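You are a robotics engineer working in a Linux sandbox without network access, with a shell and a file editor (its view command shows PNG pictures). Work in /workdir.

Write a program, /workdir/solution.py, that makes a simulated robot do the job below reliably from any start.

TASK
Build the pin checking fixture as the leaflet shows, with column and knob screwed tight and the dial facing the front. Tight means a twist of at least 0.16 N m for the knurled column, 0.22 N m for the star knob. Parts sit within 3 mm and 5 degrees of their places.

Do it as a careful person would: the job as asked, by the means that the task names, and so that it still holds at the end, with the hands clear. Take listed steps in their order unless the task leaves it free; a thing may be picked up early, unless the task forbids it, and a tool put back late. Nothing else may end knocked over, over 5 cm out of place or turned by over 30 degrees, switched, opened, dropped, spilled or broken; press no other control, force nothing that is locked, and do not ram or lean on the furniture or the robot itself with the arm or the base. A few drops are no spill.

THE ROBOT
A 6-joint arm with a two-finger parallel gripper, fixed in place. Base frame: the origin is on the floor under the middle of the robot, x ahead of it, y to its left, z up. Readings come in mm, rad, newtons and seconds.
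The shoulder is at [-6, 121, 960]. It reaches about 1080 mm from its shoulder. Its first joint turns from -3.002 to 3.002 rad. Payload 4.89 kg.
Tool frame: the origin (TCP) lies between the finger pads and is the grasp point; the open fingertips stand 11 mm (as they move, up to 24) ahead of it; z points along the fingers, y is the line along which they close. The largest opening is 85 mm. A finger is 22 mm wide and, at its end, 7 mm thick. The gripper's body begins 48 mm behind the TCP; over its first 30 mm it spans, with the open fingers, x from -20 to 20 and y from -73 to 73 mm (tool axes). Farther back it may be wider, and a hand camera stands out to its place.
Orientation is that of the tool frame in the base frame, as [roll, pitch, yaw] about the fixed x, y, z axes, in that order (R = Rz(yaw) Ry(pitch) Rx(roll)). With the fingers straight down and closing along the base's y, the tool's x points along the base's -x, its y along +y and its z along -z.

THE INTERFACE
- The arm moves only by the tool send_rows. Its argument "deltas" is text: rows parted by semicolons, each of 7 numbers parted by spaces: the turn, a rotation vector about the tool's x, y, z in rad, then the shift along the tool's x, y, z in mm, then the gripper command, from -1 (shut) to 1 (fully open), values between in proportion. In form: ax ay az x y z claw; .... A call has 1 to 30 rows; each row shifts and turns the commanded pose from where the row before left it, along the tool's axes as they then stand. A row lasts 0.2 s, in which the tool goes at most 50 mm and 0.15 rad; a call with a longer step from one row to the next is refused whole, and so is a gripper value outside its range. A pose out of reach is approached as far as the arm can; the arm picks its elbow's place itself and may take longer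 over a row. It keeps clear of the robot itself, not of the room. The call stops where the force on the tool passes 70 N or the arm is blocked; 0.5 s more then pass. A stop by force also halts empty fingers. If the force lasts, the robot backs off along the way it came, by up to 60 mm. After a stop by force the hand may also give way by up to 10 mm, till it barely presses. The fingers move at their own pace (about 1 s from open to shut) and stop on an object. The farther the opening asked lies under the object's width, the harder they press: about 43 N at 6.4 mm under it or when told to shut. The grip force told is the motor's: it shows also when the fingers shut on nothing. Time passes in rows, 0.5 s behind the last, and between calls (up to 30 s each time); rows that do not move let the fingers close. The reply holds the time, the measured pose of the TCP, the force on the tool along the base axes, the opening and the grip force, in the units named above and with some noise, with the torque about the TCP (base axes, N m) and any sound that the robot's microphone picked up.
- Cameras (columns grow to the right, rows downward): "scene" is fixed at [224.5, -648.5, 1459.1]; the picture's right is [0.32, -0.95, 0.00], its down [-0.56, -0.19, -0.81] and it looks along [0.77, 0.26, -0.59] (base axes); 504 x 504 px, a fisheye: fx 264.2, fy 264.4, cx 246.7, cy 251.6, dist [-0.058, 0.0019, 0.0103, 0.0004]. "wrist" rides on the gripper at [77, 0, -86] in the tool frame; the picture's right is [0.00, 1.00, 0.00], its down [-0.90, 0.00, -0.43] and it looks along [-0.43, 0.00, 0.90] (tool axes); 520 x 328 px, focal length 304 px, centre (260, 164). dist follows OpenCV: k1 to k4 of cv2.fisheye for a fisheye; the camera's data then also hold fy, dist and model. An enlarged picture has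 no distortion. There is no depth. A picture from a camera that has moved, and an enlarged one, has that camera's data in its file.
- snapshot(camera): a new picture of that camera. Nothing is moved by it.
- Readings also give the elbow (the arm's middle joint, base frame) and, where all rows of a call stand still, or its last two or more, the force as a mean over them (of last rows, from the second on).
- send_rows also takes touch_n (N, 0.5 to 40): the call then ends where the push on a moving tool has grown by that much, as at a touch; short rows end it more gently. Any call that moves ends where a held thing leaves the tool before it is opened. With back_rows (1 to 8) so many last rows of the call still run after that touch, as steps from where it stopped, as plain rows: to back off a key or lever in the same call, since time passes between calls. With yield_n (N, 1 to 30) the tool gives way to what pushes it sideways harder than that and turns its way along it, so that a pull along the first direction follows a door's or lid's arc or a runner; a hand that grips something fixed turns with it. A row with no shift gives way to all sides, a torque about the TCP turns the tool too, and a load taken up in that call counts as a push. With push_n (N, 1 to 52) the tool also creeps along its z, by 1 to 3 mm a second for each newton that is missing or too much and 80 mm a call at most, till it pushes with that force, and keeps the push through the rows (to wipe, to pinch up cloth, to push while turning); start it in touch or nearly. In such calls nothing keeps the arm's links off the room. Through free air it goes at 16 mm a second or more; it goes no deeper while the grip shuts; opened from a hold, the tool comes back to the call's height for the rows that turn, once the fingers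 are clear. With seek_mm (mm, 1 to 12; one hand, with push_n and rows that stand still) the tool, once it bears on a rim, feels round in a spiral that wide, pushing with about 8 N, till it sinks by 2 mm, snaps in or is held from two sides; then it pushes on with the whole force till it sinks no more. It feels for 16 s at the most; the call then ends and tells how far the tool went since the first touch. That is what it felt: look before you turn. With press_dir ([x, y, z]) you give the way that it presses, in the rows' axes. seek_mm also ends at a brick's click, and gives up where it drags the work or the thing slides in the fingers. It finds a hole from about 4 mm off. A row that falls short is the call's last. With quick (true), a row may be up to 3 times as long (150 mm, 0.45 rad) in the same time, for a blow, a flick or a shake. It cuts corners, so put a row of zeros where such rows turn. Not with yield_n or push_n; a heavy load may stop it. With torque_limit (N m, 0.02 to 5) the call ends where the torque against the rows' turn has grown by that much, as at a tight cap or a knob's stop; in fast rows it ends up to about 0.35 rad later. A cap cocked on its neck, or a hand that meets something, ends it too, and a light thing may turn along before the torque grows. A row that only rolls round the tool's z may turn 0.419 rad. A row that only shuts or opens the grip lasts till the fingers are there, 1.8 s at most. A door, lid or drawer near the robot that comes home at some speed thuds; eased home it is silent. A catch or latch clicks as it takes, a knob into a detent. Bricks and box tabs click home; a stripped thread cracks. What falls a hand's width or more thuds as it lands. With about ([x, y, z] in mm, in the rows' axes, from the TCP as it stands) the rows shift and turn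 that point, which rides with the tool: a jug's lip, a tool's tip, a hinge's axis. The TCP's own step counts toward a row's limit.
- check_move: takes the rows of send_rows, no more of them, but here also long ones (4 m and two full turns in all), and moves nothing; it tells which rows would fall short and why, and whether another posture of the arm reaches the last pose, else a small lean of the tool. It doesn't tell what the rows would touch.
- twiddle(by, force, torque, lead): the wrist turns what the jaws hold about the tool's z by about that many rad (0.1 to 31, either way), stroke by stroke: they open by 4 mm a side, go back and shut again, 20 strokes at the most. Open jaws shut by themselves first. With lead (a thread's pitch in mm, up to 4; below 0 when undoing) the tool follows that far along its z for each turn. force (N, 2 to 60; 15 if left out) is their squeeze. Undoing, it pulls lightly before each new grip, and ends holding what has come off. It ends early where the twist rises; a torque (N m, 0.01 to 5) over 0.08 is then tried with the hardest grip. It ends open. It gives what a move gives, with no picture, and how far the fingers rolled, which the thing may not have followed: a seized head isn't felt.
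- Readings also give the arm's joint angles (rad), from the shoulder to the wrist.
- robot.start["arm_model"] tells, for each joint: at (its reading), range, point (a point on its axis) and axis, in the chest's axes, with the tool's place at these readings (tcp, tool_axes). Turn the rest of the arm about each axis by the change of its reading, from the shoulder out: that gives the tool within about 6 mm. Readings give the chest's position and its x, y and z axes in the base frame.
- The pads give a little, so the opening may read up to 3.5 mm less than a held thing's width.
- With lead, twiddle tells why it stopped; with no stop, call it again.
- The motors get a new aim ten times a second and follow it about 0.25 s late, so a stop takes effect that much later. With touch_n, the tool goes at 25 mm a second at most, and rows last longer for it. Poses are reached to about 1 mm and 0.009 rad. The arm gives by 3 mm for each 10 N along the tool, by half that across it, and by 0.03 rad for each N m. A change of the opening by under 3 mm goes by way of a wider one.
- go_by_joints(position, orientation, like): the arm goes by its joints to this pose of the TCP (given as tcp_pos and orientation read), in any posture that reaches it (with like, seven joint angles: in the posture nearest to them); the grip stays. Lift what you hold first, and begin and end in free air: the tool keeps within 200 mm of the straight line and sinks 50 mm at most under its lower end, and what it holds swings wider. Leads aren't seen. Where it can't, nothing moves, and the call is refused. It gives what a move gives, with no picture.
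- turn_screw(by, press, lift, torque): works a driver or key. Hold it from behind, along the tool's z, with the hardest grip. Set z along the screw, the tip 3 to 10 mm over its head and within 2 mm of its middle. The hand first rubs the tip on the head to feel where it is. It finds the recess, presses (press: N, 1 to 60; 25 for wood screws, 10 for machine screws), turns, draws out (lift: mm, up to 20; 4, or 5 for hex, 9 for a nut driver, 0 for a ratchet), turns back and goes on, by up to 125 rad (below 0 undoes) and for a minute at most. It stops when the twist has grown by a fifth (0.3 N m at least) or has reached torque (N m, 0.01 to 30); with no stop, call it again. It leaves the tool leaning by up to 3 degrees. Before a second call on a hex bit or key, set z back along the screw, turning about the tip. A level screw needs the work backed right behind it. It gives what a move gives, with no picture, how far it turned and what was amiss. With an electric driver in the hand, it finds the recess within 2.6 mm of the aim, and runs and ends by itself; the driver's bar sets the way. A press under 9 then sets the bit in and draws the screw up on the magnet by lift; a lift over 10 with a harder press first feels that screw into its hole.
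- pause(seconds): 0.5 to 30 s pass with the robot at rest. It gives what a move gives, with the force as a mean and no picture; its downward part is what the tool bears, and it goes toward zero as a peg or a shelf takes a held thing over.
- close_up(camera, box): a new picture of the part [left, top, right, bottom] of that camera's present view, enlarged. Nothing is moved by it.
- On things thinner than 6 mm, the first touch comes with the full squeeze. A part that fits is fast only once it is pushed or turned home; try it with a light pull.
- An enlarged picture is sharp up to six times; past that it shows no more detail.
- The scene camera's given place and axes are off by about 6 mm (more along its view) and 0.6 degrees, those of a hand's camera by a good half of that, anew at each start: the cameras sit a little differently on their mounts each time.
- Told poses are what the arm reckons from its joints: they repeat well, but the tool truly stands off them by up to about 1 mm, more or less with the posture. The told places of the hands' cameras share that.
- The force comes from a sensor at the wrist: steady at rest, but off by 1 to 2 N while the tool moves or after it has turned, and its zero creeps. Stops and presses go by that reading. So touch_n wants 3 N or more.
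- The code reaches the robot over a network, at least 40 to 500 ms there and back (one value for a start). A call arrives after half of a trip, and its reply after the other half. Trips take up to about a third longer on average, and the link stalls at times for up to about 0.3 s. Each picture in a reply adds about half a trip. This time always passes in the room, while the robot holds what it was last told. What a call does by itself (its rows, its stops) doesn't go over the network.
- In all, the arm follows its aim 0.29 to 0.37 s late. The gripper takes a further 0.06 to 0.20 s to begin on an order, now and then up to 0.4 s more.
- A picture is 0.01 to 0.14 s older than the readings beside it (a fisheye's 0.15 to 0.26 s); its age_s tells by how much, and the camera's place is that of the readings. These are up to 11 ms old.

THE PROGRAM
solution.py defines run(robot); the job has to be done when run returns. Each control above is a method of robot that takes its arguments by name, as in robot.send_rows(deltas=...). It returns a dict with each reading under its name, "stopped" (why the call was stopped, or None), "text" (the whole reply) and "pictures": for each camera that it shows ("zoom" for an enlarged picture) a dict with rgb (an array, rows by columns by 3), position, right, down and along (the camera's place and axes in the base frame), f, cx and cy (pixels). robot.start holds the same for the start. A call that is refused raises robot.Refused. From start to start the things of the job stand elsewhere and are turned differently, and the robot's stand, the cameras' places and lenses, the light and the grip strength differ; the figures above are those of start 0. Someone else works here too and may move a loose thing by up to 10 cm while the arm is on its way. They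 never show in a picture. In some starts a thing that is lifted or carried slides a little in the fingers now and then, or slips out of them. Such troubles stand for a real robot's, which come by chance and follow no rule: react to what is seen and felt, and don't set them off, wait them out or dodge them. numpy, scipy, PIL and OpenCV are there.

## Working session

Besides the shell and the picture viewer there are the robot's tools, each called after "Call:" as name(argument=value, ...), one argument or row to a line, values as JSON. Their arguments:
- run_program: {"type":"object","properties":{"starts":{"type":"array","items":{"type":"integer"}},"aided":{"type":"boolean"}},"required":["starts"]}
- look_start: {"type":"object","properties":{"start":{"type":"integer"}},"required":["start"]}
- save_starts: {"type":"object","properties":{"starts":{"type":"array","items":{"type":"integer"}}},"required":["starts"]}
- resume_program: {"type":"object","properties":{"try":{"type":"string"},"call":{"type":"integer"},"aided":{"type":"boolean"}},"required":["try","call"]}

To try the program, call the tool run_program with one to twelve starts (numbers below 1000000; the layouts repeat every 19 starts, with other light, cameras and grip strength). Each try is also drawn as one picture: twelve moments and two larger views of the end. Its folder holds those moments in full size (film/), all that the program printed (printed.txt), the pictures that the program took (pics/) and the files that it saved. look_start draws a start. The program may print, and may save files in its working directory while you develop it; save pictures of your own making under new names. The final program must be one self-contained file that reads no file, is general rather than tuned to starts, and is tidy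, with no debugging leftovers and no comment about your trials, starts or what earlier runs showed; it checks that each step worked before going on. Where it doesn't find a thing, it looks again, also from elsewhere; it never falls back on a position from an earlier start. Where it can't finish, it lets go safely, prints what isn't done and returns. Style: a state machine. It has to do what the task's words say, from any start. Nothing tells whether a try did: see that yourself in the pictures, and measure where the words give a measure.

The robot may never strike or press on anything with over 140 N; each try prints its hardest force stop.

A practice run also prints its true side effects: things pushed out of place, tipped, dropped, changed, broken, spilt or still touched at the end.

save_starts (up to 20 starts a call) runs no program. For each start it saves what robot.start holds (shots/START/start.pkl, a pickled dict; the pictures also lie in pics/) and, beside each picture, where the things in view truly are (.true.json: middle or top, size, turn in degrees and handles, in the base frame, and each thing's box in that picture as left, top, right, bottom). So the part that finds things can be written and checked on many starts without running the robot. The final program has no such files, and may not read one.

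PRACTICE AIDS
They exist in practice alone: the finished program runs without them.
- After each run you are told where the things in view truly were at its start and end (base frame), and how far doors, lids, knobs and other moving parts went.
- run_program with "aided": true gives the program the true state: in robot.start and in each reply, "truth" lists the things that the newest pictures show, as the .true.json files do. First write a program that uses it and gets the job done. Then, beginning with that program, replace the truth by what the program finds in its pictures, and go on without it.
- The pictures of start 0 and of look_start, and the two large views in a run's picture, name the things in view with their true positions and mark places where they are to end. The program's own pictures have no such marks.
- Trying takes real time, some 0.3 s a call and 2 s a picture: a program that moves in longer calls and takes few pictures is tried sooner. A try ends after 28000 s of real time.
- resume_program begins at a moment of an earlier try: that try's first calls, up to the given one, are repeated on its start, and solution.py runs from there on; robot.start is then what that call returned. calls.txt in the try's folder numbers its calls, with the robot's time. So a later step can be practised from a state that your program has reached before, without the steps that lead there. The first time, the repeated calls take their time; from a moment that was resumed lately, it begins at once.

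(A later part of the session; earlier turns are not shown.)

```bash
cd /workdir; cat src/c_vision.py
```

```text
# ---------------------------------------------------------------- seeing

class Camera:
    """What has been learnt of the wrist camera: how it truly sits on its mount, and how it shows the bench."""

    def __init__(self, picture, tool):
        self.correction = np.eye(4)
        self.bench_tint = None
        told = shift(*picture['position'])
        told[:3, :3] = Rotation.from_matrix(np.c_[picture['right'], picture['down'], picture['along']]).as_matrix()
        self.mount = inverse(tool) @ told
        self.plain = View(self, picture, tool, OPEN)

    def box_round(self, points, tool):
        """The part of the plain picture, in the same proportions, that holds the points."""
        local = apply(inverse(tool @ self.mount @ self.correction), points)
        pixels = self.plain.centre + self.plain.focal * local[:, :2] / np.maximum(local[:, 2:], 1)
        size = self.plain.size
        low, high = np.clip(pixels.min(0), 0, size), np.clip(pixels.max(0), 0, size)
        half = size / 2 * np.clip(((high - low + 24) / size).max(), 0.2, 1)
        middle = np.clip((low + high) / 2, half, size - half)
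        return [*(middle - half).tolist(), *(middle + half).tolist()]

    def learn_tint(self, views):
        """The bench's tint is the commonest one among bright, warm pixels."""
        tints = np.vstack([view.tints[::4, ::4].reshape(-1, 3) for view in views])
        tints = tints[(tints[:, 1] > 0.1) & (tints[:, 1] < 0.34) & (tints[:, 2] > 4.5), :2]
        centre = np.median(tints, axis=0)
        for reach in (0.06, 0.04, 0.03):
            centre = tints[np.linalg.norm(tints - centre, axis=1) < reach].mean(0)
        self.bench_tint = centre


PAINTS = {   # from log red/green, log green/blue and log brightness, each less the bench's
    'bare': lambda a, b, v: (abs(a) < 0.045) & (b > -0.06) & (b < 0.085) & (v > -0.6),
    'slate': lambda a, b, v: (a < -0.115) & (a > -0.32) & (b > -0.36) & (v > -1.3),
    'wood': lambda a, b, v: (a > 0.06) & (b > 0.05) & (b < 0.62) & (a < b + 0.15),
    'white': lambda a, b, v: (b < -0.08) & (a > -0.14) & (v > -0.05),
    'steel': lambda a, b, v: (b < -0.05) & (a > -0.14) & (b > -0.3),
    'yellow': lambda a, b, v: (b > 0.42 + np.maximum(a - 0.15, 0)) | (b > 0.11 + 4 * np.maximum(a, 0)) & (v > -0.15),
    'red': lambda a, b, v: (a > 0.25) & (a > b + 0.2),
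    'blue': lambda a, b, v: (b < -0.38) & (a < -0.2),
    'dark': lambda a, b, v: ((v < -0.75) | (v < -0.3) & (b < -0.21) & (a > b + 0.08))
                            & (abs(a + 0.06) < 0.16) & (abs(b + 0.13) < 0.2),
}


class View:
    """A picture of the wrist camera, taken at a pose of the tool and an opening of the fingers."""

    def __init__(self, camera, picture, tool, opening):
        self.camera, self.tool = camera, tool
        self.hand = [(shape, tool) for shape in hand(round(opening))[:2]]
        self.image = cv2.GaussianBlur(picture['rgb'].astype(np.float32), (0, 0), 0.7)
        self.size = np.array(self.image.shape[1::-1])
        self.focal = picture['f']
        self.centre = np.array([picture['cx'], picture['cy']]) - 0.5

    @property
    def pose(self):
        return self.tool @ self.camera.mount @ self.camera.correction

    @property
    def eye(self):
        return self.pose[:3, 3]

    def tints(self):
        smooth = cv2.GaussianBlur(self.image, (0, 0), 0.8) + 8
        red, green, blue = np.log(smooth).transpose(2, 0, 1)
        return np.dstack([red - green, green - blue, np.log(smooth.mean(2))])

    def paints(self):
        a, b = (self.tints[..., :2] - self.camera.bench_tint).transpose(2, 0, 1)
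        brightness = self.tints[..., 2]
        bench = (abs(a) < 0.03) & (abs(b) < 0.04)
        level = np.percentile(brightness[bench], 60) if bench.mean() > 0.03 else np.percentile(brightness, 90)
        return {name: test(a, b, brightness - level) for name, test in PAINTS.items()}

    def detail(self):
        return cv2.morphologyEx(self.tints[..., 2], cv2.MORPH_GRADIENT, np.ones((3, 3))) > 0.16

    def glints(self):
        return self.detail & self.paints['steel']

    def project(self, points):
        local = apply(inverse(self.pose), points)
        return self.centre + self.focal * local[..., :2] / np.maximum(local[..., 2:], 1)

    def at_height(self, pixels, height):
        """Where the pixels' rays meet a level plane."""
        slopes = (np.asarray(pixels, float) - self.centre) / self.focal
        rays = np.concatenate([slopes, np.ones_like(slopes[..., :1])], -1) @ self.pose[:3, :3].T
        return self.eye + rays * (height - self.eye[2]) / np.minimum(rays[..., 2:], -1e-3)

    def shows(self, pixels, border=3):
        return ((pixels > border) & (pixels < self.size - 1 - border)).all(-1)

    def read(self, layer, pixels):
        columns, rows = np.moveaxis(np.clip(np.round(pixels), 0, self.size - 1).astype(int), -1, 0)
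        return layer[rows, columns]

    def hides(self, points, bodies):
        """Which points lie behind the hand or behind one of the bodies."""
        hidden = np.zeros(len(points), bool)
        for margin, group in ((0.6, self.hand), (0.2, bodies)):
            for shape, pose in group:
                local = inverse(pose)
                hidden |= shape.covers(apply(local, points), apply(local, self.eye), margin)
        return hidden

    def silhouette(self, pieces, pose):
        mask = np.zeros(self.image.shape[:2], np.uint8)
        for piece in pieces:
            corners = cv2.convexHull(np.clip(self.project(apply(pose, piece)), -9999, 9999).astype(np.float32))
            cv2.fillConvexPoly(mask, np.round(corners * 8).astype(np.int32), 1, shift=3)
        return mask.view(bool)

    def covered(self, bodies):
        """The pixels on or just beside any of the bodies."""
        mask = np.zeros(self.image.shape[:2], np.uint8)
        for shape, pose in bodies:
            mask |= self.silhouette(shape.pieces, pose)
        return cv2.dilate(mask, np.ones((7, 7))).view(bool)

    def lines(self, body):
        """The pixels on or just beside the edges of a body."""
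        mask = np.zeros(self.image.shape[:2], np.uint8)
        mask[tuple(np.round(self.project(Edges(self, body, [], 0).points)).astype(int).T[::-1])] = 1
        return cv2.dilate(mask, np.ones((7, 7))).view(bool)


def pace(corners, pixels, step):
    """Points every few pixels along a closed line, with the line's normals in the picture."""
    sides = np.roll(pixels, -1, 0) - pixels
    lengths = np.maximum(np.hypot(*sides.T), 1e-6)
    marks = np.r_[0, np.cumsum(lengths)]
    places = np.arange(step / 2, marks[-1], max(step, marks[-1] / 2000))
    i = np.searchsorted(marks, places) - 1
    share = ((places - marks[i]) / lengths[i])[:, None]
    return corners[i] + share * (np.roll(corners, -1, 0) - corners)[i], sides[i, ::-1] * [1, -1] / lengths[i, None]


def outline(pieces, pose, view, step):
    """Points on the outline of a union of pieces, with outward normals in the picture."""
    hulls = []
    for piece in pieces:
        corners = apply(pose, piece)
        pixels = view.project(corners)
        order = cv2.convexHull(pixels.astype(np.float32), returnPoints=False)[:, 0]
        hulls.append((corners[order], pixels[order]))
    found = []
    for k, hull in enumerate(hulls):
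        points, normals = pace(*hull, step)
        beside = view.project(points) + normals
        free = np.ones(len(points), bool)
        for _, pixels in hulls[:k] + hulls[k + 1:]:
            outward = (np.roll(pixels, -1, 0) - pixels)[:, ::-1] * [1, -1]
            free &= (beside @ outward.T > (pixels * outward).sum(1)).any(1)
        found.append((points[free], normals[free]))
    return [np.vstack(column) for column in zip(*found)]


class Edges:
    """The edges that a body should show in a view, and the picture's contrast across each of them."""

    def __init__(self, view, body, others, reach):
        shape, pose = body
        self.scale = view.focal / norm(apply(pose, shape.middle) - view.eye)
        self.reach = float(np.clip(math.ceil(reach * self.scale), 3, 90))
        step = np.clip(shape.radius * self.scale / 25, 2, 6)
        found = [outline(group, pose, view, step) for group in shape.groups]
        for points, normal in shape.loops:
            corners = apply(pose, points)
            if normal is None or angle_between(view.eye - corners.mean(0), pose[:3, :3] @ normal) < 70 * DEGREE:
                points, normals = pace(corners, view.project(corners), step)
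                open_to_view = ~shape.covers(apply(inverse(pose), points), apply(inverse(pose), view.eye), -0.1)
                found.append((points[open_to_view], normals[open_to_view]))
        points, normals = (np.vstack(column) for column in zip(*found))
        seen = view.shows(view.project(points))
        seen[seen] = ~view.hides(points[seen], others)
        self.view, self.share_seen = view, seen.mean() if len(seen) else 0.0
        self.points, self.normals = points[seen], normals[seen]
        self.offsets = np.arange(-self.reach, self.reach + 0.1, 0.5)

    def contrast(self):
        offsets = np.arange(-self.reach - 1, self.reach + 1.1, 0.5)
        lines = self.view.project(self.points)[:, None] + offsets[:, None] * self.normals[:, None]
        tangents = self.normals[:, None, ::-1] * [1, -1]
        colours = sum(cv2.remap(self.view.image, (lines + k * tangents).astype(np.float32), None, cv2.INTER_LINEAR,
                                borderMode=cv2.BORDER_REPLICATE) for k in (-1.2, 0, 1.2)) / 3
        return np.linalg.norm(colours[:, 4:] - colours[:, :-4], axis=2) / 2

    def peaks(self):
        """The strength, from 0 to 1, of each crest of the contrast; 0 beside the crests."""
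        c = self.contrast
        crest = np.pad((c[:, 1:-1] >= c[:, 2:]) & (c[:, 1:-1] > c[:, :-2]), ((0, 0), (1, 1)))
        return crest * np.clip((c - 2) / (c + 3), 0, 1)

    def nearest(self):
        """For each point, the offset in pixels of its likeliest edge, and that edge's strength."""
        k = (self.peaks * np.exp(-(self.offsets / self.reach) ** 2)).argmax(1).clip(1, len(self.offsets) - 2)
        rows = np.arange(len(k))
        before, peak, after = (self.contrast[rows, k + i] for i in (-1, 0, 1))
        vertex = 0.25 * (before - after) / np.minimum(before - 2 * peak + after, -1e-3)
        return self.offsets[k] + vertex.clip(-0.5, 0.5), self.peaks[rows, k]

    def slopes(self, frame):
        """Pixels across each edge for small shifts along, and turns about, the axes of a frame."""
        camera = self.view.pose
        local = apply(inverse(camera), self.points)
        pull = np.c_[self.normals, -(self.normals * local[:, :2]).sum(1) / local[:, 2]] * self.view.focal / local[:, 2:]
        pull = pull @ camera[:3, :3].T @ frame[:3, :3]
        return np.c_[pull, np.cross(apply(inverse(frame), self.points), pull)]


def edges_of(bodies, views, others, reach):
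    edges = [Edges(view, body, list(others) + [b for b in bodies if b is not body], reach)
             for view in views for body in bodies
             if view.shows(view.project(apply(body[1], body[0].middle)), -body[0].radius * view.focal / 150)]
    return [e for e in edges if len(e.points) > 4]


def robust_step(slopes, edges, spread, so_far):
    """The change of the unknowns that best brings the edges onto those of the picture."""
    offsets, strength = (np.concatenate(column) for column in zip(*(e.nearest() for e in edges)))
    step = np.zeros(len(spread))
    for tolerance in (2, 1.3, 0.9, 0.7):
        weights = strength / (1 + ((slopes @ step - offsets) / tolerance) ** 2) / 8
        stiffness = slopes.T @ (slopes * weights[:, None]) + np.diag(spread ** -2.0)
        step = np.linalg.solve(stiffness, slopes.T @ (weights * offsets) - so_far / spread ** 2)
    return step


def best_jump(slopes, edges, spread):
    """The change, out of a grid over the spread, that brings most edges near an edge of the picture."""
    reach = np.abs(slopes).mean(0) * spread
    counts = np.ceil(reach / 0.7) * (reach > 0.3)
    while np.prod(2 * counts + 1) > 3000:
        counts[counts.argmax()] -= 1
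    jumps = np.stack(np.meshgrid(*(np.linspace(-s, s, int(2 * n + 1)) * (n > 0) for s, n in zip(spread, counts))), -1)
    jumps = jumps.reshape(-1, len(spread))
    blur = max(1.0, (reach / np.maximum(counts, 1)).max())
    score, first = np.zeros(len(jumps)), 0
    for e in edges:
        size = 2 * round(blur) + 1
        strength = cv2.blur(cv2.dilate(e.peaks.astype(np.float32), np.ones((1, size))), (size, 1))
        places = np.round((jumps @ slopes[first:first + len(strength)].T + e.reach) * 2).astype(int)
        score += strength[np.arange(len(strength)), places.clip(0, len(e.offsets) - 1)].sum(1)
        first += len(strength)
    return jumps[(score * (1 - 0.02 * ((jumps / spread) ** 2).sum(1))).argmax()]


@dataclass
class Match:
    pose: np.ndarray
    support: float = 0.0    # the share of its visible edges that the pictures bear out
    seen: float = 0.0       # the largest share of its edges that any of the pictures could show


def best_of(*matches):
    return max(matches, key=lambda found: found.support)


def support(bodies, views, others):
    edges = edges_of(bodies, views, others, 0)
    if not edges:
        return 0.0, 0.0
    hits = [(abs(offset) < max(1.3, 0.35 * e.scale)) * np.minimum(strength / 0.4, 1)
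            for e in edges for offset, strength in [e.nearest()]]
    return float(np.concatenate(hits).mean()), max(e.share_seen for e in edges)


def match(shape, pose, views, others, spread, frame=None, riders=()):
    """Fits a shape to the edges in the views. `spread` bounds the search: shifts along and turns about the axes
    of `frame` (level axes at the shape's pivot, if none is given). `riders` are bodies that move with it."""
    frame = shift(*apply(pose, shape.pivot)) if frame is None else frame
    spread = np.maximum(np.array(spread, float), 1e-5)
    lever = np.r_[np.ones(3), np.full(3, shape.radius)]
    change = np.zeros(6)

    def moved():
        motion = frame @ shift(*change[:3]) @ turn(*change[3:]) @ inverse(frame)
        return [(s, motion @ p) for s, p in [(shape, pose), *riders]]

    for share in (1, 0.35, 0, 0, 0):
        edges = edges_of(moved(), views, others, max(norm(spread * lever) * share, 0.6))
        if not edges:
            return Match(pose)
        slopes = np.vstack([e.slopes(frame) for e in edges])
        change += best_jump(slopes, edges, spread * share) if share else robust_step(slopes, edges, spread, change)
    return Match(moved()[0][1], *support(moved(), views, others))


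def level(distance, degrees=0.0, height=0.0):
    """The spread of a thing that stays level."""
    return distance, distance, height, 0, 0, degrees * DEGREE


def calibrate(camera, thing, views):
    """Finds how the camera truly sits, and with it the thing's pose, from views of it from all round:
    roughly from where each view alone puts the thing, then finely from all edges."""
    spread = np.array([5, 5, 0.05, 0.001, 0.001, 0.05] + [3] * 3 + [0.006] * 3)
    shape, pose, correction = *thing.body, camera.correction
    marks = [view.project(apply(match(shape, pose, [view], [], level(20, 3, 4)).pose, shape.pieces[0])) for view in views]

    def misses(change):
        thing.pose = pose @ shift(*change[:3]) @ turn(*change[3:6])
        camera.correction = correction @ shift(*change[6:9]) @ turn(*change[9:])
        pixels = [view.project(apply(thing.pose, shape.pieces[0])) for view in views]
        return np.r_[np.subtract(pixels, marks).ravel() / 3, change / spread]

    change = least_squares(misses, np.zeros(12), x_scale=spread, loss='soft_l1').x
    for reach in (3, 2, 1.5, 1, 0, 0):
        misses(change)
        edges = edges_of([thing.body], views, [], reach)
        slopes = np.vstack([np.c_[e.slopes(thing.pose), -e.slopes(e.view.pose)] for e in edges])
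        change += robust_step(slopes, edges, spread, change)
    misses(change)
    return support([thing.body], views, [])[0]


def paint_borne_out(kind, pose, views, others):
    """From 0 to 1, how well a kind's paint shows just inside its outline. Steel mirrors its surroundings there,
    so for it a little of its own tint anywhere is enough."""
    painted, enough = [], 0.18 if kind.paint == 'steel' else 0.55
    for view in views:
        if kind.paint == 'steel':
            painted += list(view.paints['steel'][view.silhouette(kind.shape.pieces, pose)])
            continue
        points, normals = outline(kind.painted or kind.shape.pieces, pose, view, 3)
        pixels = view.project(points) - normals * max(2.5, 1.5 * view.focal / norm(pose[:3, 3] - view.eye))
        behind = kind.shape.covers(apply(inverse(pose), points), apply(inverse(pose), view.eye), -0.5)
        painted += list(view.read(view.paints[kind.paint], pixels[view.shows(pixels) & ~behind & ~view.hides(points, others)]))
    return min(1.0, np.mean(painted) / enough) if painted else 1.0


def blobs(mask):
    """The patches of a mask, each with its holes filled."""
    for contour in cv2.findContours(mask.view(np.uint8), cv2.RETR_EXTERNAL, cv2.CHAIN_APPROX_SIMPLE)[0]:
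        if cv2.contourArea(contour) > 25:
            yield cv2.drawContours(np.zeros(mask.shape, np.uint8), [contour], 0, 1, -1).view(bool)


def centroid(mask):
    moments = cv2.moments(mask.view(np.uint8))
    return np.array([moments['m10'], moments['m01']]) / max(moments['m00'], 1)


def guesses(kind, rest, height, view, blob, empty):
    """The poses of a kind, resting at a height, that best cover a blob and keep off the empty pixels;
    with how well each covers it. Where the picture's border cuts the blob, the kind is slid out till both match."""
    pieces = kind.painted or kind.shape.pieces
    corners = apply(rest, np.vstack(pieces))
    middle = (corners.min(0) + corners.max(0)) / 2
    target = view.at_height(centroid(blob), height + middle[2])
    standing = abs(rest[2, 2]) > 0.99
    count = 1 if standing and kind.sides == 0 else 36 // (kind.sides if standing else 1)
    area, cut, found = blob.sum(), blob.sum() > blob[1:-1, 1:-1].sum(), []
    for k in range(count):
        pose = shift(*target) @ turn(z=k * 10 * DEGREE) @ shift(*-middle) @ rest
        mask = view.silhouette(pieces, pose)
        if not 0.2 < area / max(np.count_nonzero(mask), 1) < 3:
            if k > 1 and not found:
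                break
            continue
        for _ in range(3 * cut):
            pose = shift(*1.5 * (target - view.at_height(centroid(mask), target[2]))) @ pose
            mask = view.silhouette(pieces, pose)
        overlap = np.count_nonzero(mask & blob) / np.count_nonzero(mask | blob)
        whole = view.silhouette(kind.shape.pieces, pose) if kind.painted else mask
        found.append((overlap - 2 * bool(kind.painted) * (empty & whole).sum() / max(whole.sum(), 1), overlap, pose))
    return [(overlap, pose) for _, overlap, pose in sorted(found, key=lambda f: -f[0])[:4] if overlap > 0.25]


class Space:
    """Cells of the air over the bench round a point, each with a cost: by about how many mm the views speak
    against a shape's filling it. In it a thing is sought that may lie in any way."""

    UNSEEN, WORST = 2.0, 6.0

    def __init__(self, shape, traces, others, centre, reach):
        """`traces` are pairs of a view and the mask of its pixels that may belong to the shape."""
        self.shape, self.step = shape, max(reach / 55, 1.2)
        self.low = np.r_[centre[:2] - reach, max(BENCH - 6, centre[2] - reach)]
        high = np.r_[centre[:2] + reach, min(BENCH + 170, centre[2] + reach)]
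        self.points = np.stack(np.meshgrid(*map(np.arange, self.low, high, [self.step] * 3), indexing='ij'), -1)
        self.costs = np.mean([self.dissent(view, mask, others, view.focal / norm(centre - view.eye))
                              for view, mask in traces], 0)
        self.costs[self.points[..., 2] < BENCH - 1] = self.WORST
        for other, pose in others:
            corners = apply(pose, other.points)
            near = ((self.points > corners.min(0)) & (self.points < corners.max(0))).all(-1)
            self.costs[near] += self.WORST * (other.distance(apply(inverse(pose), self.points[near])) < -1)
        self.random = np.random.default_rng(0)

    def dissent(self, view, mask, others, scale):
        """Each cell's distance, in a view, from the patches of a mask that aren't too large."""
        hidden = view.covered(view.hand + [body for body in others if not 60 < body[0].radius < 150])
        beside = np.ones(mask.shape, np.uint8)
        for blob in blobs(mask):
            beside[blob] = blob.sum() > 6 * (self.shape.radius * scale) ** 2
        costs = np.minimum(cv2.distanceTransform(beside, cv2.DIST_L2, 3), self.WORST * scale) / scale
        costs[hidden] = np.minimum(costs[hidden], self.UNSEEN)
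        pixels = view.project(self.points)
        return np.where(view.shows(pixels), view.read(costs, pixels), self.UNSEEN + 1)

    def leads(self):
        """The likeliest points, apart from each other, to lie inside the thing."""
        costs = uniform_filter(self.costs, max(3, round(9 / self.step)))
        for _ in range(5):
            if costs.min() > self.UNSEEN - 0.2:
                break
            point = self.points[np.unravel_index(costs.argmin(), costs.shape)]
            costs[np.linalg.norm(self.points - point, axis=-1) < self.shape.radius + 10] = self.WORST
            yield point

    def poses(self, point):
        """The best few poses, unlike each other, that a swarm of random ones round a point settles in."""
        shape, random, swarm = self.shape, self.random, 300
        marks = random.choice(shape.cloud, 150) - shape.middle
        spots = point + random.normal(0, shape.radius / 3, (swarm, 3))
        turns, costs = Rotation.from_quat(random.normal(size=(swarm, 4))).as_matrix(), np.full(swarm, math.inf)
        for size in np.geomspace(0.4, 0.02, 120):
            new_spots = spots + random.normal(0, size * shape.radius / 2, (swarm, 3))
            new_turns = Rotation.from_rotvec(random.normal(0, size, (swarm, 3))).as_matrix() @ turns
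            cells = np.round((marks @ new_turns.transpose(0, 2, 1) + new_spots[:, None] - self.low) / self.step)
            new_costs = self.costs[tuple(np.clip(cells, 0, np.array(self.costs.shape) - 1).astype(int).T)].mean(0)
            better = new_costs < costs
            spots[better], turns[better], costs[better] = new_spots[better], new_turns[better], new_costs[better]
        found = []
        for k in np.argsort(costs)[:60]:
            pose = shift(*spots[k])
            pose[:3, :3] = turns[k]
            if len(found) < 6 and costs[k] < min(costs.min() + 0.8, self.UNSEEN + 0.5) and all(
                    shape.distance(apply(inverse(other) @ pose, marks)).max() > 2.5 for other in found):
                found.append(pose @ shift(*-shape.middle))
        return found
```

```bash
cd /workdir; cat src/d_world.py
```

```text
# ---------------------------------------------------------------- what lies where

class World:
    """The things on the bench, and how they are found in pictures."""

    def __init__(self):
        def thing(name, kind, seat=None):
            return Thing(name, KINDS[kind], seat)

        self.base, self.block, self.cradle, self.leaflet = (thing(n, n) for n in ('base', 'block', 'cradle', 'leaflet'))
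        self.parts = [
            thing('left vee block', 'vee', shift(-17, -38, 18)),
            thing('right vee block', 'vee', shift(17, -38, 18)),
            thing('end stop', 'stop', shift(-32.5, -38, 11.5)),
            thing('reference pin', 'pin', shift(0, -38, 45.3) @ turn(y=QUARTER)),
            thing('knurled column', 'column', shift(0, 20, 24)),
            thing('guide rod', 'rod', shift(0, 52, 8)),
            thing('height sleeve', 'sleeve', shift(0, 20, 54)),
            thing('gauge arm', 'arm', shift(0, 6.8, 74)),
            thing('thick washer', 'washer', shift(0, 20, 88)),
            thing('star knob', 'knob', shift(0, 20, 97)),
            thing('brass bush', 'bush', shift(0, -38, 76)),
            thing('dial gauge', 'dial', shift(0, -38, 129.3)),
        ]
        self.named = {part.name: part for part in self.parts}
        for name, host, mouth in (('gauge arm', 'guide rod', (0, 0, 85)), ('brass bush', 'gauge arm', (0, -45, 14)),
                                  ('dial gauge', 'brass bush', (0, 0, 22))):
            self.named[name].host, self.named[name].mouth = self.named[host], mouth
        self.things = [self.base, self.block, self.cradle, self.leaflet] + self.parts
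        for name, holder, place in (('guide rod', self.block, shift(-80, 0, 6)),
                                    ('reference pin', self.cradle, shift(z=23.4) @ turn(y=QUARTER))):
            self.named[name].carrier, self.named[name].place = holder, place
        self.grid = np.stack(np.meshgrid(np.arange(200, 1200, 5.0), np.arange(-500, 900, 5.0), [BENCH],
                                         indexing='ij'), -1)[:, :, 0]
        self.bare = np.zeros(self.grid.shape[:2], bool)
        self.on_bench, self.clutter = np.ones_like(self.bare), np.zeros_like(self.bare)
        self.border = None
        self.overview = []      # the views of the survey

    def bodies(self, *without):
        return [thing.body for thing in self.things if thing.pose is not None and thing not in without]

    def sightings(self, views, paint, height=0.0):
        """For each cell of the grid, raised to a height over the bench: how many of the views show a paint there."""
        return sum((view.shows(pixels) & view.read(view.paints[paint], pixels)).astype(np.float32)
                   for view in views for pixels in [view.project(self.grid + height * UP)])

    def map_bench(self, views):
        """Notes where the views show bare bench; the bench's border is drawn round that."""
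        self.bare |= self.sightings(views, 'bare') > 0
        solid = cv2.morphologyEx(self.bare.view(np.uint8), cv2.MORPH_OPEN, np.ones((7, 7)))
        _, labels, stats, _ = cv2.connectedComponentsWithStats(solid)
        top = labels == 1 + stats[1:, cv2.CC_STAT_AREA].argmax()
        self.border = cv2.convexHull(self.grid[top][:, :2].astype(np.float32))

    def inside_border(self, point):
        """How far a point lies inside the bench's border."""
        return cv2.pointPolygonTest(self.border, (float(point[0]), float(point[1])), True)

    def gap(self, points, enough, without):
        """The least distance of the points from the known things, or `enough` if it is more than that."""
        low, high = points.min(0), points.max(0)
        gap = enough
        for shape, pose in self.bodies(*without):
            middle = apply(pose, shape.middle)
            if norm(middle - np.clip(middle, low, high)) < shape.radius + enough:
                gap = min(gap, shape.gap(apply(inverse(pose), points), enough))
        return gap

    def cells(self, points):
        places = np.round((points[..., :2] - self.grid[0, 0, :2]) / 5).astype(int)
        return tuple(np.moveaxis(np.clip(places, 0, np.array(self.bare.shape) - 1), -1, 0))

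    def footprints(self, bodies):
        mask = np.zeros(self.bare.shape, np.uint8)
        for shape, pose in bodies:
            cv2.fillConvexPoly(mask, cv2.convexHull(np.c_[self.cells(apply(pose, shape.points))[::-1]].astype(np.int32)), 1)
        return mask

    def mark_clutter(self):
        """Notes the patches of the bench that are neither bare nor beside a known thing."""
        top = np.zeros(self.bare.shape, np.uint8)
        cv2.fillConvexPoly(top, np.c_[self.cells(self.border[:, 0])[::-1]].astype(np.int32), 1)
        self.on_bench = top.view(bool)
        explained = cv2.dilate(self.footprints(self.bodies()), np.ones((5, 5))).view(bool)
        rest = self.on_bench & ~self.bare & ~explained
        self.clutter = cv2.morphologyEx(rest.view(np.uint8), cv2.MORPH_OPEN, np.ones((4, 4))).view(bool)

    def risk(self, points):
        """A cost for points that hang low over clutter, whose height isn't known."""
        heights = points[self.clutter[self.cells(points)], 2]
        return 6 * max(0.0, 1 - (heights.min() - BENCH) / 130) if len(heights) else 0.0

    def free_spots(self, part):
        """A few roomy places on the bench, within easy reach and not where the part is."""
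        free = self.on_bench & ~self.clutter & ~self.footprints(self.bodies()).view(bool)
        room = 5 * cv2.distanceTransform(free.view(np.uint8), cv2.DIST_L2, 5)
        radius = np.hypot(self.grid[..., 0] - SHOULDER[0], self.grid[..., 1])
        score = np.minimum(room, 130) - np.maximum(abs(radius - 570) - 90, 0) / 2
        score[room < part.kind.shape.radius + 15] = -math.inf
        spots = []
        while len(spots) < 3 and score.max() > -math.inf:
            spots.append(self.grid[np.unravel_index(score.argmax(), score.shape)])
            score[np.linalg.norm(self.grid - spots[-1], axis=2) < 70] = -math.inf
        return spots

    def share_hidden(self, thing, eye):
        points = apply(thing.pose, thing.kind.shape.cloud[::9])
        hidden = np.zeros(len(points), bool)
        for shape, pose in self.bodies(thing):
            hidden |= shape.covers(apply(inverse(pose), points), apply(inverse(pose), eye), 0)
        return hidden.mean()

    def riders(self, thing):
        return [part for part in self.parts if part.carrier is thing]

    def fit(self, thing, views, spread, pose=None):
        """Fits a thing, with all that rides on it, to the views: near a pose, or near where it is thought to be."""
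        pose = thing.pose if pose is None else pose
        riders = self.riders(thing)
        finds = [match(thing.kind.shape, start, views, self.bodies(thing, *riders), spread,
                       riders=[(rider.kind.shape, start @ rider.place) for rider in riders])
                 for start in [pose] + [pose @ double for double in thing.kind.doubles]]
        return max(finds, key=lambda found: found.support + 0.02 * (found is finds[0]))

    def heights_along(self, view, pixel, thing):
        """The heights of the flat tops, near a pixel's ray, on which the thing could rest."""
        heights = {BENCH}
        for shape, pose in self.bodies(thing, self.leaflet) if thing.kind.grips else ():
            for top in {round(apply(pose, piece)[:, 2].max()) for piece in shape.groups[0] if shape.radius > 50}:
                if shape.distance(apply(inverse(pose), [view.at_height(pixel, top + 8)]))[0] < 25:
                    heights.add(top)
        return heights

    def lookalikes(self, thing):
        """The middles of the other things of the same paint."""
        return [other.middle for other in self.things
                if other is not thing and other.pose is not None and other.kind.paint == thing.kind.paint]

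    def has_room(self, thing, pose):
        """Whether the thing would lie inside no other at a pose."""
        cloud = apply(pose, thing.kind.shape.cloud)
        return all((shape.distance(apply(inverse(other), cloud)) < -4).mean() < 0.08
                   for shape, other in self.bodies(thing, *self.riders(thing)))

    def is_borne(self, thing, pose):
        """Whether the bench or another thing is right under the thing at a pose."""
        shape = thing.kind.shape
        foot = np.r_[apply(pose, shape.middle)[:2], apply(pose, shape.points)[:, 2].min()]
        return foot[2] < BENCH + 3 and self.inside_border(foot) > -10 or self.gap(foot[None], 3, [thing]) < 3

    def judge(self, thing, pose, views, spread):
        """Fits the thing near a pose; the match's support is lessened where the paint is wrong."""
        found = self.fit(thing, views, spread, pose)
        if found.support > 0.3:
            found.support *= paint_borne_out(thing.kind, found.pose, views, self.bodies(thing))
        return found

    def traces(self, thing, view, paint, gaps=9):
        """The pixels of a paint that may belong to a thing. On the bench any sharp detail may be steel, with gaps
        of some pixels in it; on the base and the holders, any glint away from the base's edges."""
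        mask = view.paints[paint]
        if paint == 'steel':
            mask = (mask | view.detail) & ~view.covered(self.bodies(thing))
            if thing.last_rest is not None:
                mask |= view.glints & ~view.covered(self.bodies(thing, self.base, self.block, self.cradle))
                mask &= ~view.lines(self.base.body)
        if paint in ('steel', 'dark', 'white'):
            mask = mask & ~view.covered(view.hand)
        mask = cv2.morphologyEx(mask.view(np.uint8), cv2.MORPH_OPEN, np.ones((2, 2)))
        return cv2.morphologyEx(mask, cv2.MORPH_CLOSE, np.ones((gaps, gaps) if paint == 'steel' else (3, 3))).view(bool)

    def candidates(self, thing, views, rests):
        """Poses that the thing's paint suggests in the views, the likeliest first."""
        found, taken = [], self.lookalikes(thing)
        for view in views:
            empty = view.paints['bare'] | view.covered(self.bodies(thing)) & ~view.detail
            for blob in blobs(self.traces(thing, view, thing.kind.paint)):
                pixel = centroid(blob)
                spot = view.at_height(pixel, BENCH + 10)
                if self.inside_border(spot) < -40 or any(
                        norm(view.project(middle) - pixel) < 6 * view.focal / norm(spot - view.eye) for middle in taken):
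                    continue
                for rest, height in itertools.product(rests, self.heights_along(view, pixel, thing)):
                    found += guesses(thing.kind, rest, height, view, blob, empty)
        return [pose for _, pose in sorted(found, key=lambda f: -f[0])]

    def doubt(self, thing, pose):
        """How much a find counts less: for having misled before, and for being there already in the survey if
        the thing was elsewhere then. It doesn't count at all where a thing like it is known to be."""
        shape = thing.kind.shape
        middle = apply(pose, shape.middle)
        if any(norm(middle - taken) < 10 for taken in self.lookalikes(thing)):
            return 1.0
        misled = sum(norm(middle - lead) < shape.radius for lead in thing.false_leads) if thing.pose is None else 0
        doubt = min(0.15 * misled, 0.35)
        if thing.last_rest is not None and norm(middle - apply(thing.last_rest, shape.middle)) > shape.radius:
            doubt += np.clip(support([(shape, pose)], self.overview, [])[0] - 0.35, 0, 0.3)
        return doubt

    def search(self, thing, views, rests, *likely):
        """The best match of a thing anywhere in the views: at a likely pose, or resting in one of the given ways."""
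        shape, best, tried = thing.kind.shape, Match(None), []
        spread = level(4 + shape.radius / 7, 9)
        known = [pose for pose in (thing.pose, thing.last_rest, *likely) if pose is not None]
        for k, pose in enumerate(known + self.candidates(thing, views, rests)):
            marks = apply(pose, [shape.low, shape.high])
            if any(abs(marks - old).max() < 4 for old in tried):
                continue
            tried.append(marks)
            found = self.judge(thing, pose, views, spread)
            found.support -= self.doubt(thing, found.pose)
            if found.support > best.support and found.seen > 0.35 and (
                    k < len(known) or self.is_borne(thing, found.pose) and self.has_room(thing, found.pose)):
                best = found
            if best.support > 0.9 or len(tried) >= 24:
                break
        return best

    def settle(self, part, pose, views):
        """Fits a part that may lie in any way, from a rough pose."""
        found = self.fit(part, views, (3, 3, 3, 0.1, 0.1, 0.1), pose)
        found = self.judge(part, found.pose, views, (1.5, 1.5, 1.5, 0.05, 0.05, 0.05))
        found.support -= self.doubt(part, found.pose) + 0.04
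        if found.support > 0.4 and not self.has_room(part, found.pose):
            found.support -= 0.12
        return found if found.seen > 0.35 else Match(None)

    def discover(self, part, views, centre, reach):
        """The best match of a part within reach of a point, however it lies. Its usual ways to rest go first."""
        kind = part.kind
        best = self.search(part, views, kind.rests, self.base.pose @ part.seat)
        if best.support < 0.88:
            paints = {kind.paint, 'steel' if kind.painted else kind.paint}
            traces = [(view, np.any([self.traces(part, view, paint, round(6 * view.focal / norm(centre - view.eye)) | 1)
                                     for paint in paints], 0)) for view in views]
            space = Space(kind.shape, traces, self.bodies(part), centre, reach)
            space.costs[~self.on_bench[self.cells(space.points)]] = space.WORST
            best = best_of(best, *(self.settle(part, pose, views) for point in space.leads() for pose in space.poses(point)))
        if 0.45 < best.support < 0.8:
            rolls = [kind.shape.spun(*axis * angle) for axis in np.eye(3) for angle in (-0.7, -0.35, 0.35, 0.7)]
            best = best_of(best, *(self.settle(part, best.pose @ roll, views) for roll in rolls))
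        return Match(kind.usual(best.pose), best.support, best.seen) if best.support else best

    def find(self, thing, views):
        """Notes the pose of a thing if the views show it standing as usual."""
        found = self.search(thing, views, thing.kind.rests[:1])
        thing.pose = found.pose if found.support > 0.52 else None

    def find_roughly(self, thing):
        """Finds a thing by single views of the survey: for use while these don't agree yet."""
        found = max((self.search(thing, [view], thing.kind.rests[:1]) for view in self.overview),
                    key=lambda f: f.support * f.seen)
        thing.pose = found.pose if found.support * found.seen > 0.3 else None

    def find_leaflet(self):
        """Finds the leaflet by its leaning front, which faces the robot: white, with bare bench before its foot."""
        views, (foot, _, ridge) = self.overview, self.leaflet.kind.shape.points[:3]
        ends = [foot - [0, 12, 0], *(foot + np.outer(np.linspace(0.1, 0.8, 8) ** 2, ridge - foot))]
        layers = [self.sightings(views, 'white', z) - 3 * self.sightings(views, 'bare', z) for _, _, z in ends]
        layers[0] *= -1
        best, pose = -math.inf, None
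        for angle in np.arange(-135, -44, 2) * DEGREE:
            score = 0
            for end, layer in zip(ends, layers):
                line = apply(turn(z=angle), np.linspace(end, end * [-1, 1, 1], 85))
                kernel = np.zeros((101, 101), np.float32)
                kernel[tuple(np.round(line[:, :2] / 5 + 50).astype(int).T)] = 1
                score += cv2.filter2D(layer, -1, kernel / kernel.sum(), borderType=cv2.BORDER_CONSTANT)
            if score.max() > best:
                best, pose = score.max(), shift(*self.grid[np.unravel_index(score.argmax(), score.shape)]) @ turn(z=angle)
        found = self.fit(self.leaflet, views, level(20, 3), pose)
        self.leaflet.pose = found.pose if found.support > 0.3 else None

    def find_all(self):
        self.find_leaflet()
        for thing in sorted(self.things, key=lambda t: (t.kind.paint == 'steel', -t.kind.shape.radius)):
            if thing.place is None and thing is not self.leaflet:
                self.find(thing, self.overview)
        self.mark_clutter()

    def refresh(self, views, wanted):
        """Follows up the things that have been moved, and looks for those that are missing."""
        for thing in self.things:
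            if thing.carrier is not None or thing is self.leaflet:
                continue
            if thing.pose is not None:
                showing = [view for view in views if view.shows(view.project(thing.middle), 20)]
                found = self.judge(thing, thing.pose, showing, level(4, 5))
                if thing is wanted and found.support > 0.55:
                    thing.pose = found.pose
                if found.support > 0.55 or found.seen < 0.5:
                    continue
                if thing is wanted or any(view.paints['bare'][view.silhouette(thing.kind.shape.pieces, thing.pose)].mean() > 0.4
                                          for view in showing):
                    thing.lose()
            if thing.pose is None:
                self.find(thing, views)

    def neighbours(self, part):
        """The (gap, part) pairs of the other loose parts within a hand's room of a part, the nearest first."""
        cloud = apply(part.pose, part.kind.shape.cloud)
        gaps = [(other.kind.shape.gap(apply(inverse(other.pose), cloud), 40), other) for other in self.parts
                if other is not part and other.carrier is None and other.pose is not None]
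        return sorted((pair for pair in gaps if pair[0] < 40), key=lambda pair: pair[0])

    def play(self, part):
        """The level shift by which the part's host stands off its own seat, where the two meet."""
        if not part.host:
            return np.zeros(3)
        return (apply(part.host.pose, part.mouth) - apply(self.base.pose @ part.host.seat, part.mouth)) * [1, 1, 0]

    def engaged(self, part):
        """Whether the part is on or in its place, though not necessarily home."""
        offset = part.pose[:3, 3] - (self.base.pose @ part.seat)[:3, 3]
        return norm(offset[:2]) < 5 and offset[2] < max(part.kind.entry - 4, 2)

    def misfit(self, part, pose):
        """How far a pose is from the part's seat: in mm beside and above it, and in degrees."""
        kind, seat = part.kind, self.base.pose @ part.seat
        offset = inverse(seat) @ pose
        angle = math.acos(min(1.0, abs(offset[2, 2]) if kind is KINDS['pin'] else offset[2, 2]))
        if kind.sides in (1, 2):
            angle = math.hypot(angle, wrap(heading(offset) * kind.sides) / kind.sides)
        way = np.subtract(*(apply(p, kind.mark or kind.shape.middle) for p in (pose, seat)))
        return norm(way[:2]), abs(way[2]), angle / DEGREE

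    def sits_well(self, part, pose):
        beside, above, degrees = self.misfit(part, pose)
        return beside < part.kind.tolerance and above < 2.8 and degrees < 4.5

    def measure(self, part, views):
        """Fits a part that was left in the fixture; where it was left, or stuck higher up."""
        best = Match(part.pose)
        for height in range(0, int(part.kind.entry) + 4, 6):
            found = self.fit(part, views, (2.5, 2.5, 3.5, 0.04, 0.04, 0.15), shift(z=height) @ part.pose)
            if not height or found.support > best.support + 0.1 and found.seen > 0.35:
                best = found
            if best.support > 0.7:
                break
        return best
```

```bash
cd /workdir; cat src/e_arm.py src/f_plan.py
```

```text
# ---------------------------------------------------------------- the arm

SHOULDER = np.array([60.0, 0.0, 960.0])
UPPER_ARM, FOREARM, WRIST_OFFSET, WRIST_LINK, HAND_LENGTH = 425.0, 392.0, 134.0, 100.0, 242.0
OPEN = 85
LEAST_TURN = 0.009


def bearing_of(point):
    return math.atan2(point[1] - SHOULDER[1], point[0] - SHOULDER[0])


class Trouble(Exception):
    """A step didn't go as planned."""


class Posture:
    """How the arm stands, with its elbow up, for a pose of the tool."""

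    def __init__(self, pose):
        self.pose = pose
        pointing = pose[:3, 2]
        self.wrist = pose[:3, 3] - HAND_LENGTH * pointing
        x, y, _ = self.wrist - SHOULDER
        self.swing = math.atan2(y, x) - math.asin(min(1.0, WRIST_OFFSET / math.hypot(x, y)))
        self.outward = np.array([math.cos(self.swing), math.sin(self.swing), 0])
        self.sideways = np.array([-math.sin(self.swing), math.cos(self.swing), 0])
        along_link = self.sideways @ pose[:3, :2]
        self.roll = math.atan2(along_link[0], along_link[1])
        link = pose[:3, :2] @ [-math.cos(self.roll), math.sin(self.roll)]
        self.knuckle = self.wrist - WRIST_LINK * link
        out, up = (self.knuckle - SHOULDER) @ self.outward, self.knuckle[2] - SHOULDER[2]
        self.span = max(math.hypot(out, up), 1.0)
        cosine = (UPPER_ARM ** 2 + self.span ** 2 - FOREARM ** 2) / (2 * UPPER_ARM * self.span)
        self.shoulder_angle = math.atan2(out, up) - math.acos(np.clip(cosine, -1, 1))

    @property
    def slack(self):
        """About how many mm the tool is inside what the arm reaches without coming near the robot's body."""
        farthest_back = np.interp(self.swing, [0.1, 0.25], [-0.62, -0.3])
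        return min(806 - self.span, self.span - 153, (self.shoulder_angle - farthest_back) * 300)

    @property
    def reachable(self):
        return self.slack > 0 and abs(self.roll) < 2.98

    @property
    def links(self):
        """Centres of balls, 60 mm in radius, that hold the wrist and the forearm."""
        elbow = SHOULDER + UPPER_ARM * (math.sin(self.shoulder_angle) * self.outward + math.cos(self.shoulder_angle) * UP)
        forearm = np.linspace(self.knuckle - WRIST_OFFSET * self.sideways, elbow, 6)
        return np.vstack([self.wrist, self.wrist + 50 * self.pose[:3, 2], self.knuckle, forearm])

    @property
    def polar(self):
        """The TCP's bearing, radius and height, the tool's lean outward and sideways, and its roll."""
        x, y, _ = self.pose[:3, 3] - SHOULDER
        bearing = math.atan2(y, x)
        lean = (turn(z=-bearing) @ self.pose)[:2, 2]
        return np.array([bearing, math.hypot(x, y), self.pose[2, 3], *lean, self.roll])

    @classmethod
    def at(cls, polar):
        bearing, radius, height, outward, sideways, roll = polar
        lean = math.hypot(outward, sideways)
        tip = np.array([sideways, -outward]) * math.asin(lean) / max(lean, 1e-9)
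        pose = shift(*SHOULDER[:2]) @ turn(z=bearing) @ shift(radius, 0, height) @ turn(*tip) @ DOWN
        return cls(pose @ turn(z=roll - cls(pose).roll))


def steps_between(start, end, length, angle=0.13):
    """Poses along the straight way from start to end, at most a length and an angle apart."""
    way, vector = end[:3, 3] - start[:3, 3], turn_vector(inverse(start) @ end)
    count = max(1, math.ceil(norm(way) / length), math.ceil(norm(vector) / angle))
    return [shift(*way * k / count) @ start @ turn(*vector * k / count) for k in range(1, count + 1)]


class Arm:
    """The robot's controls, by poses in the base frame, and its newest readings."""

    def __init__(self, robot):
        self.robot = robot
        self.opening = OPEN
        self.note(robot.start)

    def note(self, reply):
        self.reply = reply
        self.pose = shift(*reply['tcp_pos'])
        self.pose[:3, :3] = Rotation.from_euler('xyz', reply['orientation']).as_matrix()
        self.width = reply['width']
        return reply

    @property
    def height(self):
        return self.pose[2, 3]

    @property
    def twist(self):
        """The torque against a turn of the tool about its z."""
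        return -float(self.pose[:3, 2] @ self.reply['wrist_torque'])

    def follow(self, poses, rests=1, **options):
        """Goes through the poses, a row for each, and returns why it was stopped, if it was.
        The robot rounds each row's numbers, so the next row makes up for that."""
        aim, rows = self.pose, []
        for pose in poses + poses[-1:] * rests:
            step = inverse(aim) @ pose
            vector, way = turn_vector(step).round(3), step[:3, 3].round(1)
            aim = aim @ shift(*way) @ turn(*vector)
            rows.append(' '.join(f'{value:.3f}' for value in (*vector, *way, 2 * self.opening / OPEN - 1)))
        for first in range(0, len(rows), 30):
            if self.note(self.robot.send_rows(deltas=';'.join(rows[first:first + 30]), **options))['stopped']:
                break
        return self.reply['stopped']

    def glide(self, goal, pace=20, tip=(0, 0, 0), **options):
        """Goes straight to a pose, at `pace` mm a row. The arm moves in whole mm and in whole least turns along
        the base's axes; of such moves, that one is taken which brings the tool's point `tip` nearest its place."""
        vector = np.round(turn_vector(goal @ inverse(self.pose)) / LEAST_TURN) * LEAST_TURN
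        turned = shift(*self.pose[:3, 3]) @ turn(*vector) @ shift(*-self.pose[:3, 3]) @ self.pose
        end = shift(*np.round(apply(goal, tip) - apply(turned, tip))) @ turned
        return self.follow(steps_between(self.pose, end, pace), **options)

    def move_by(self, way, pace, **options):
        return self.glide(shift(*way) @ self.pose, pace, **options)

    def miss(self, goal):
        """How far the tool is from a pose, in mm, with each degree counted as one more."""
        return norm(goal[:3, 3] - self.pose[:3, 3]) + norm(turn_vector(inverse(goal) @ self.pose)) / DEGREE

    def set_opening(self, opening, rests=0):
        self.opening = float(np.clip(opening, 0, OPEN))
        self.follow([self.pose], rests)


# ---------------------------------------------------------------- planning

CRUISE = BENCH + 175    # on longer ways, the hand and its load stay above this


@dataclass
class Plan:
    """How a part is to be held and where it is to go."""
    hold: np.ndarray        # the tool's pose in the part's frame
    width: float
    opening: float          # of the fingers on the way in
    goal: np.ndarray        # the part's pose there: in the base's frame if it is to be fitted
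    fitting: bool


@functools.lru_cache(maxsize=None)
def hand_cloud(width):
    return np.vstack([shape.cloud for shape in hand(width)])


@functools.lru_cache(maxsize=None)
def holds(kind):
    """All poses of the tool in a part's frame at which the pads bear on it; with the width and a cost of each."""
    found = []
    for rank, grip in enumerate(kind.grips):
        patch, reach = np.insert(grip.patch, 1, 0, axis=1), finger_reach(grip.width)
        usual = None
        for lean, slide, less in itertools.product(all_round(24), (0, -4, 4, -8, 8), (0, -3, 1.5, 3, 5, 7.5, 11, 16, 22)):
            tool = turn(y=lean) @ shift(slide, 0, grip.depth - less - reach)
            x, _, z = apply(inverse(tool), patch).T
            bearing = np.clip((reach - z - 1.5) / 3, 0, 1) @ ((abs(x) < 10) & (z > reach - 34))
            usual = usual or bearing
            if bearing >= 0.2 * usual:
                cost = 2 * rank + 10 * max(0.0, 1 - bearing / usual) + abs(slide) / 4 + abs(less) / 6
                found += [(frame @ tool, grip.width, cost) for frame in grip.frames]
    return [np.array(column) for column in zip(*found)]


def lean_of(tools):
    return np.arccos(np.clip(-tools[..., 2, 2], -1, 1))


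def leaning_costs(tools, widths, most):
    """The cost of each pose's lean; infinite beyond `most` degrees, and where a fingertip would meet the bench."""
    x, y, z, height = tools[:, 2].T
    lowest = height + z * finger_reach(widths) - abs(x) * 11 - abs(y) * (widths / 2 + 7.5)
    return np.where((lean_of(tools) > most * DEGREE) | (lowest < BENCH + 0.9), math.inf, 6 * lean_of(tools))


def backed_off(tool, shape, pose):
    """The pose of the tool, drawn back along its z, at which the fingertips are well clear of a body."""
    nearest = apply(inverse(tool) @ pose, shape.points)[:, 2].min()
    return tool @ shift(z=min(-70.0, nearest - 55))


class Planner:
    """Chooses holds, places, viewpoints and ways that keep clear of all things on the bench."""

    def __init__(self, world, camera):
        self.world, self.camera = world, camera

    def crowding(self, tool, opening, without=(), load=None, least=0.5, wanted=6.0):
        """A cost that grows as the hand nears anything; infinite where it would touch, or can't get there."""
        posture = Posture(tool)
        if not posture.reachable:
            return math.inf
        cloud = apply(tool, hand_cloud(round(opening)))
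        if cloud[:, 2].min() < BENCH + 0.9 or posture.links[:, 2].min() < BENCH + 110:
            return math.inf
        if load:
            cloud = np.vstack([cloud, apply(tool @ load.place, load.kind.shape.cloud)])
            without = (*without, load)
        gap = min(self.world.gap(cloud, wanted, without), self.world.gap(posture.links, 60 + wanted, without) - 60)
        if gap < least:
            return math.inf
        return 10 * (1 - gap / wanted) ** 2 + self.world.risk(cloud) + 3 * max(0.0, 1 - posture.slack / 25)

    def way_in(self, part, pose, tool, width, openings, least, wanted):
        """The cost of bringing the hand round a part at a pose (or away from it), and the best opening for that."""
        shape = part.kind.shape
        cost = self.crowding(tool, width, [part], None, least, wanted)
        if cost == math.inf or shape.gap(apply(inverse(pose) @ tool, hand_cloud(round(width + 3))), 1) < 0.4:
            return math.inf, None
        back = backed_off(tool, shape, pose)
        choices = []
        for opening in openings:
            way = [tool, tool @ shift(z=-15), tool @ shift(z=-35), back]
            worst = max(self.crowding(pose, opening, [part], None, least, wanted) for pose in way)
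            choices.append((worst + len(choices), opening))
            if choices[-1][0] < len(choices):
                break
        worst, opening = min(choices)
        return max(cost, worst), opening

    def plan(self, part, goals, lean, least):
        """The best way to bring a part to one of the (cost, pose) goals, with the hand leaning there by at most
        `lean` degrees: hold, width, opening and goal. `least` is the room that the hand needs where it picks."""
        tools, widths, costs = holds(part.kind)
        priors = costs + leaning_costs(part.pose @ tools, widths, 62) + np.array(
            [cost + 2 * leaning_costs(pose @ tools, widths, lean) for cost, pose in goals])
        picks, places, best, lowest = {}, {}, None, math.inf
        order = np.argsort(priors, axis=None)[:np.isfinite(priors).sum()]
        for g, k in zip(*np.unravel_index(order, priors.shape)):
            if priors[g, k] >= lowest - 0.5 or len(picks) + len(places) > 5000:
                break
            if k not in picks:
                openings = [min(OPEN, widths[k] + more) for more in (16, 8)]
                picks[k] = self.way_in(part, part.pose, part.pose @ tools[k], widths[k], openings, least, 5)
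            if priors[g, k] + picks[k][0] >= lowest:
                continue
            goal = goals[g][1]
            key = (goal @ tools[k] * [100, 100, 100, 2]).round().astype(int).tobytes()
            if key not in places:
                places[key] = self.way_in(part, goal, goal @ tools[k], widths[k], [widths[k] + 7], 0.5, 2.5)[0]
                if not Posture(shift(z=part.kind.entry + 25) @ goal @ tools[k]).reachable:
                    places[key] = math.inf
            rolls = sum(max(0.0, abs(Posture(pose @ tools[k]).roll) - 1.5) for pose in (part.pose, goal))
            total = priors[g, k] + picks[k][0] + places[key] + rolls
            if total < lowest:
                best, lowest = (tools[k], widths[k], picks[k][1], goal), total
        return best

    def seats(self, part):
        """The (cost, pose) goals at which a part may be fitted. The dial can be turned once it is in."""
        seat = self.world.base.pose @ part.seat
        if part.kind is KINDS['dial']:
            return [(bool(angle) * 8 + abs(angle), seat @ turn(z=angle)) for angle in all_round(24)]
        twins = [shift(z=part.kind.drop) @ seat @ turn(z=angle) for angle in all_round(part.kind.sides or 24)]
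        if part.kind is KINDS['pin']:
            return [(0, twin @ shift(z=0.4) @ flip) for twin in twins for flip in (np.eye(4), DOWN)]
        return [(0, twin) for twin in twins]

    def plan_fitting(self, part):
        found = self.plan(part, self.seats(part), part.kind.lean, 2.0)
        return found and Plan(*found[:3], inverse(self.world.base.pose) @ found[3], True)

    def free_places(self, part):
        """For each way in which a part can rest, the usual one first: its (cost, pose) goals on free spots."""
        spots = self.world.free_spots(part)
        kind = part.kind
        for rest in [kind.rests[0], *(resting(kind.shape, slant) for slant in kind.slants), *kind.rests[1:]] if spots else ():
            middle = apply(rest, kind.shape.middle) * [1, 1, 0]
            yield [(k / 2, shift(*spot) @ turn(z=angle) @ shift(*-middle) @ rest)
                   for k, spot in enumerate(spots) for angle in all_round(8)]

    def plan_moving(self, part):
        for goals in self.free_places(part):
            found = self.plan(part, goals, 77, 0.5)
            if found:
                return Plan(*found, False)
        return None

    def plan_putting_away(self, part, width):
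        """A plan that sets the held part down on a free spot: as it can rest, or else as it hangs."""
        hold, spins = inverse(part.place), [turn(z=angle) for angle in all_round(1 if part.kind.sides else 24)]
        for goals in self.free_places(part):
            choices = [(cost + 12 * lean_of(pose @ spin @ hold), pose @ spin) for cost, pose in goals for spin in spins]
            for _, goal in sorted(choices, key=lambda choice: choice[0])[:48]:
                if lean_of(goal @ hold) < 70 * DEGREE and self.crowding(shift(z=3) @ goal @ hold, width + 7, [part]) < math.inf:
                    return Plan(hold, width, width + 7, goal, False)
        for spot in self.world.free_spots(part):
            goal = shift(*spot + 8 * UP) @ resting(part.kind.shape, shift(*-part.middle) @ part.pose)
            return Plan(hold, width, width + 7, goal, False)
        return None

    def vantage(self, thing, point, distance, azimuth, opening, load=None):
        """A pose of the tool from which the camera sees a point from a distance, if it can along an azimuth."""
        aim = apply(self.camera.mount, [0, 0, distance])
        options = sorted((2 * abs(offset) + abs(tilt) / 10, offset, tilt)
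                         for offset in all_round(12) for tilt in (0, 12, -12, 24, 36))
        best, lowest = None, math.inf
        for cost, offset, tilt in options:
            if cost >= lowest:
                break
            tool = shift(*point) @ turn(z=azimuth + offset) @ turn(y=-tilt * DEGREE) @ DOWN @ shift(*-aim)
            cost += self.crowding(tool, opening, load=load, least=10, wanted=25)
            if cost < lowest and thing and thing.pose is not None:
                cost += 6 * self.world.share_hidden(thing, (tool @ self.camera.mount)[:3, 3])
            if cost < lowest:
                best, lowest = tool, cost
        if best is None:
            raise Trouble('there is no place to look from')
        return best

    def route(self, start, goal, opening, load):
        """Poses that lead from start to goal, over the top of everything unless the way is short."""
        a, b = Posture(start).polar, Posture(goal).polar
        hang = 30 if load is None else max(30, np.linalg.norm(apply(load.place, load.kind.shape.points), axis=1).max())
        short = norm(start[:3, 3] - goal[:3, 3]) < 130 or min(a[2], b[2]) > CRUISE + hang
        ways = [[a, b]] if short else []
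        for more, radius in ((0, 1200), (0, 680), (70, 680), (140, 560)):
            tops = [np.r_[p[:2], max(p[2], CRUISE + hang + more), p[3:]] for p in (a, b)]
            inner = [np.r_[p[0], min(p[1], radius), p[2:]] for p in tops]
            ways.append([a, tops[0], inner[0], inner[1], tops[1], b])
        best, lowest = None, math.inf
        for way in ways:
            poses = self.along(way)
            cost = sum(min(50.0, self.crowding(pose, opening, load=load, wanted=15)) for pose in poses[:-1])
            if cost < lowest:
                best, lowest = poses, cost
            if cost < 8:
                break
        return [pose for pair in zip([start] + best[:-1], best[:-1] + [goal]) for pose in steps_between(*pair, 46, 0.145)]

    @staticmethod
    def within_reach(polar):
        """The pose at polar coordinates, drawn in or out to where the arm reaches."""
        polar = polar.copy()
        posture = Posture.at(polar)
        while posture.slack < 5 and abs(polar[1] - 560) > 8:
            polar[1] += 8 * np.sign(560 - polar[1])
            posture = Posture.at(polar)
        return posture.pose

    def along(self, way):
        """Poses between the polar corners of a way."""
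        poses = []
        for a, b in zip(way, way[1:]):
            bearing, radius, height, outward, sideways, roll = b - a
            length = norm([bearing * max(a[1], b[1]), radius, height])
            count = math.ceil(max(length / 40, norm([abs(roll) + abs(bearing), 1.4 * outward, 1.4 * sideways]) / 0.135))
            poses += [self.within_reach(polar) for polar in np.linspace(a, b, count + 1)[1:]]
        return poses or [Posture.at(way[-1]).pose]
```

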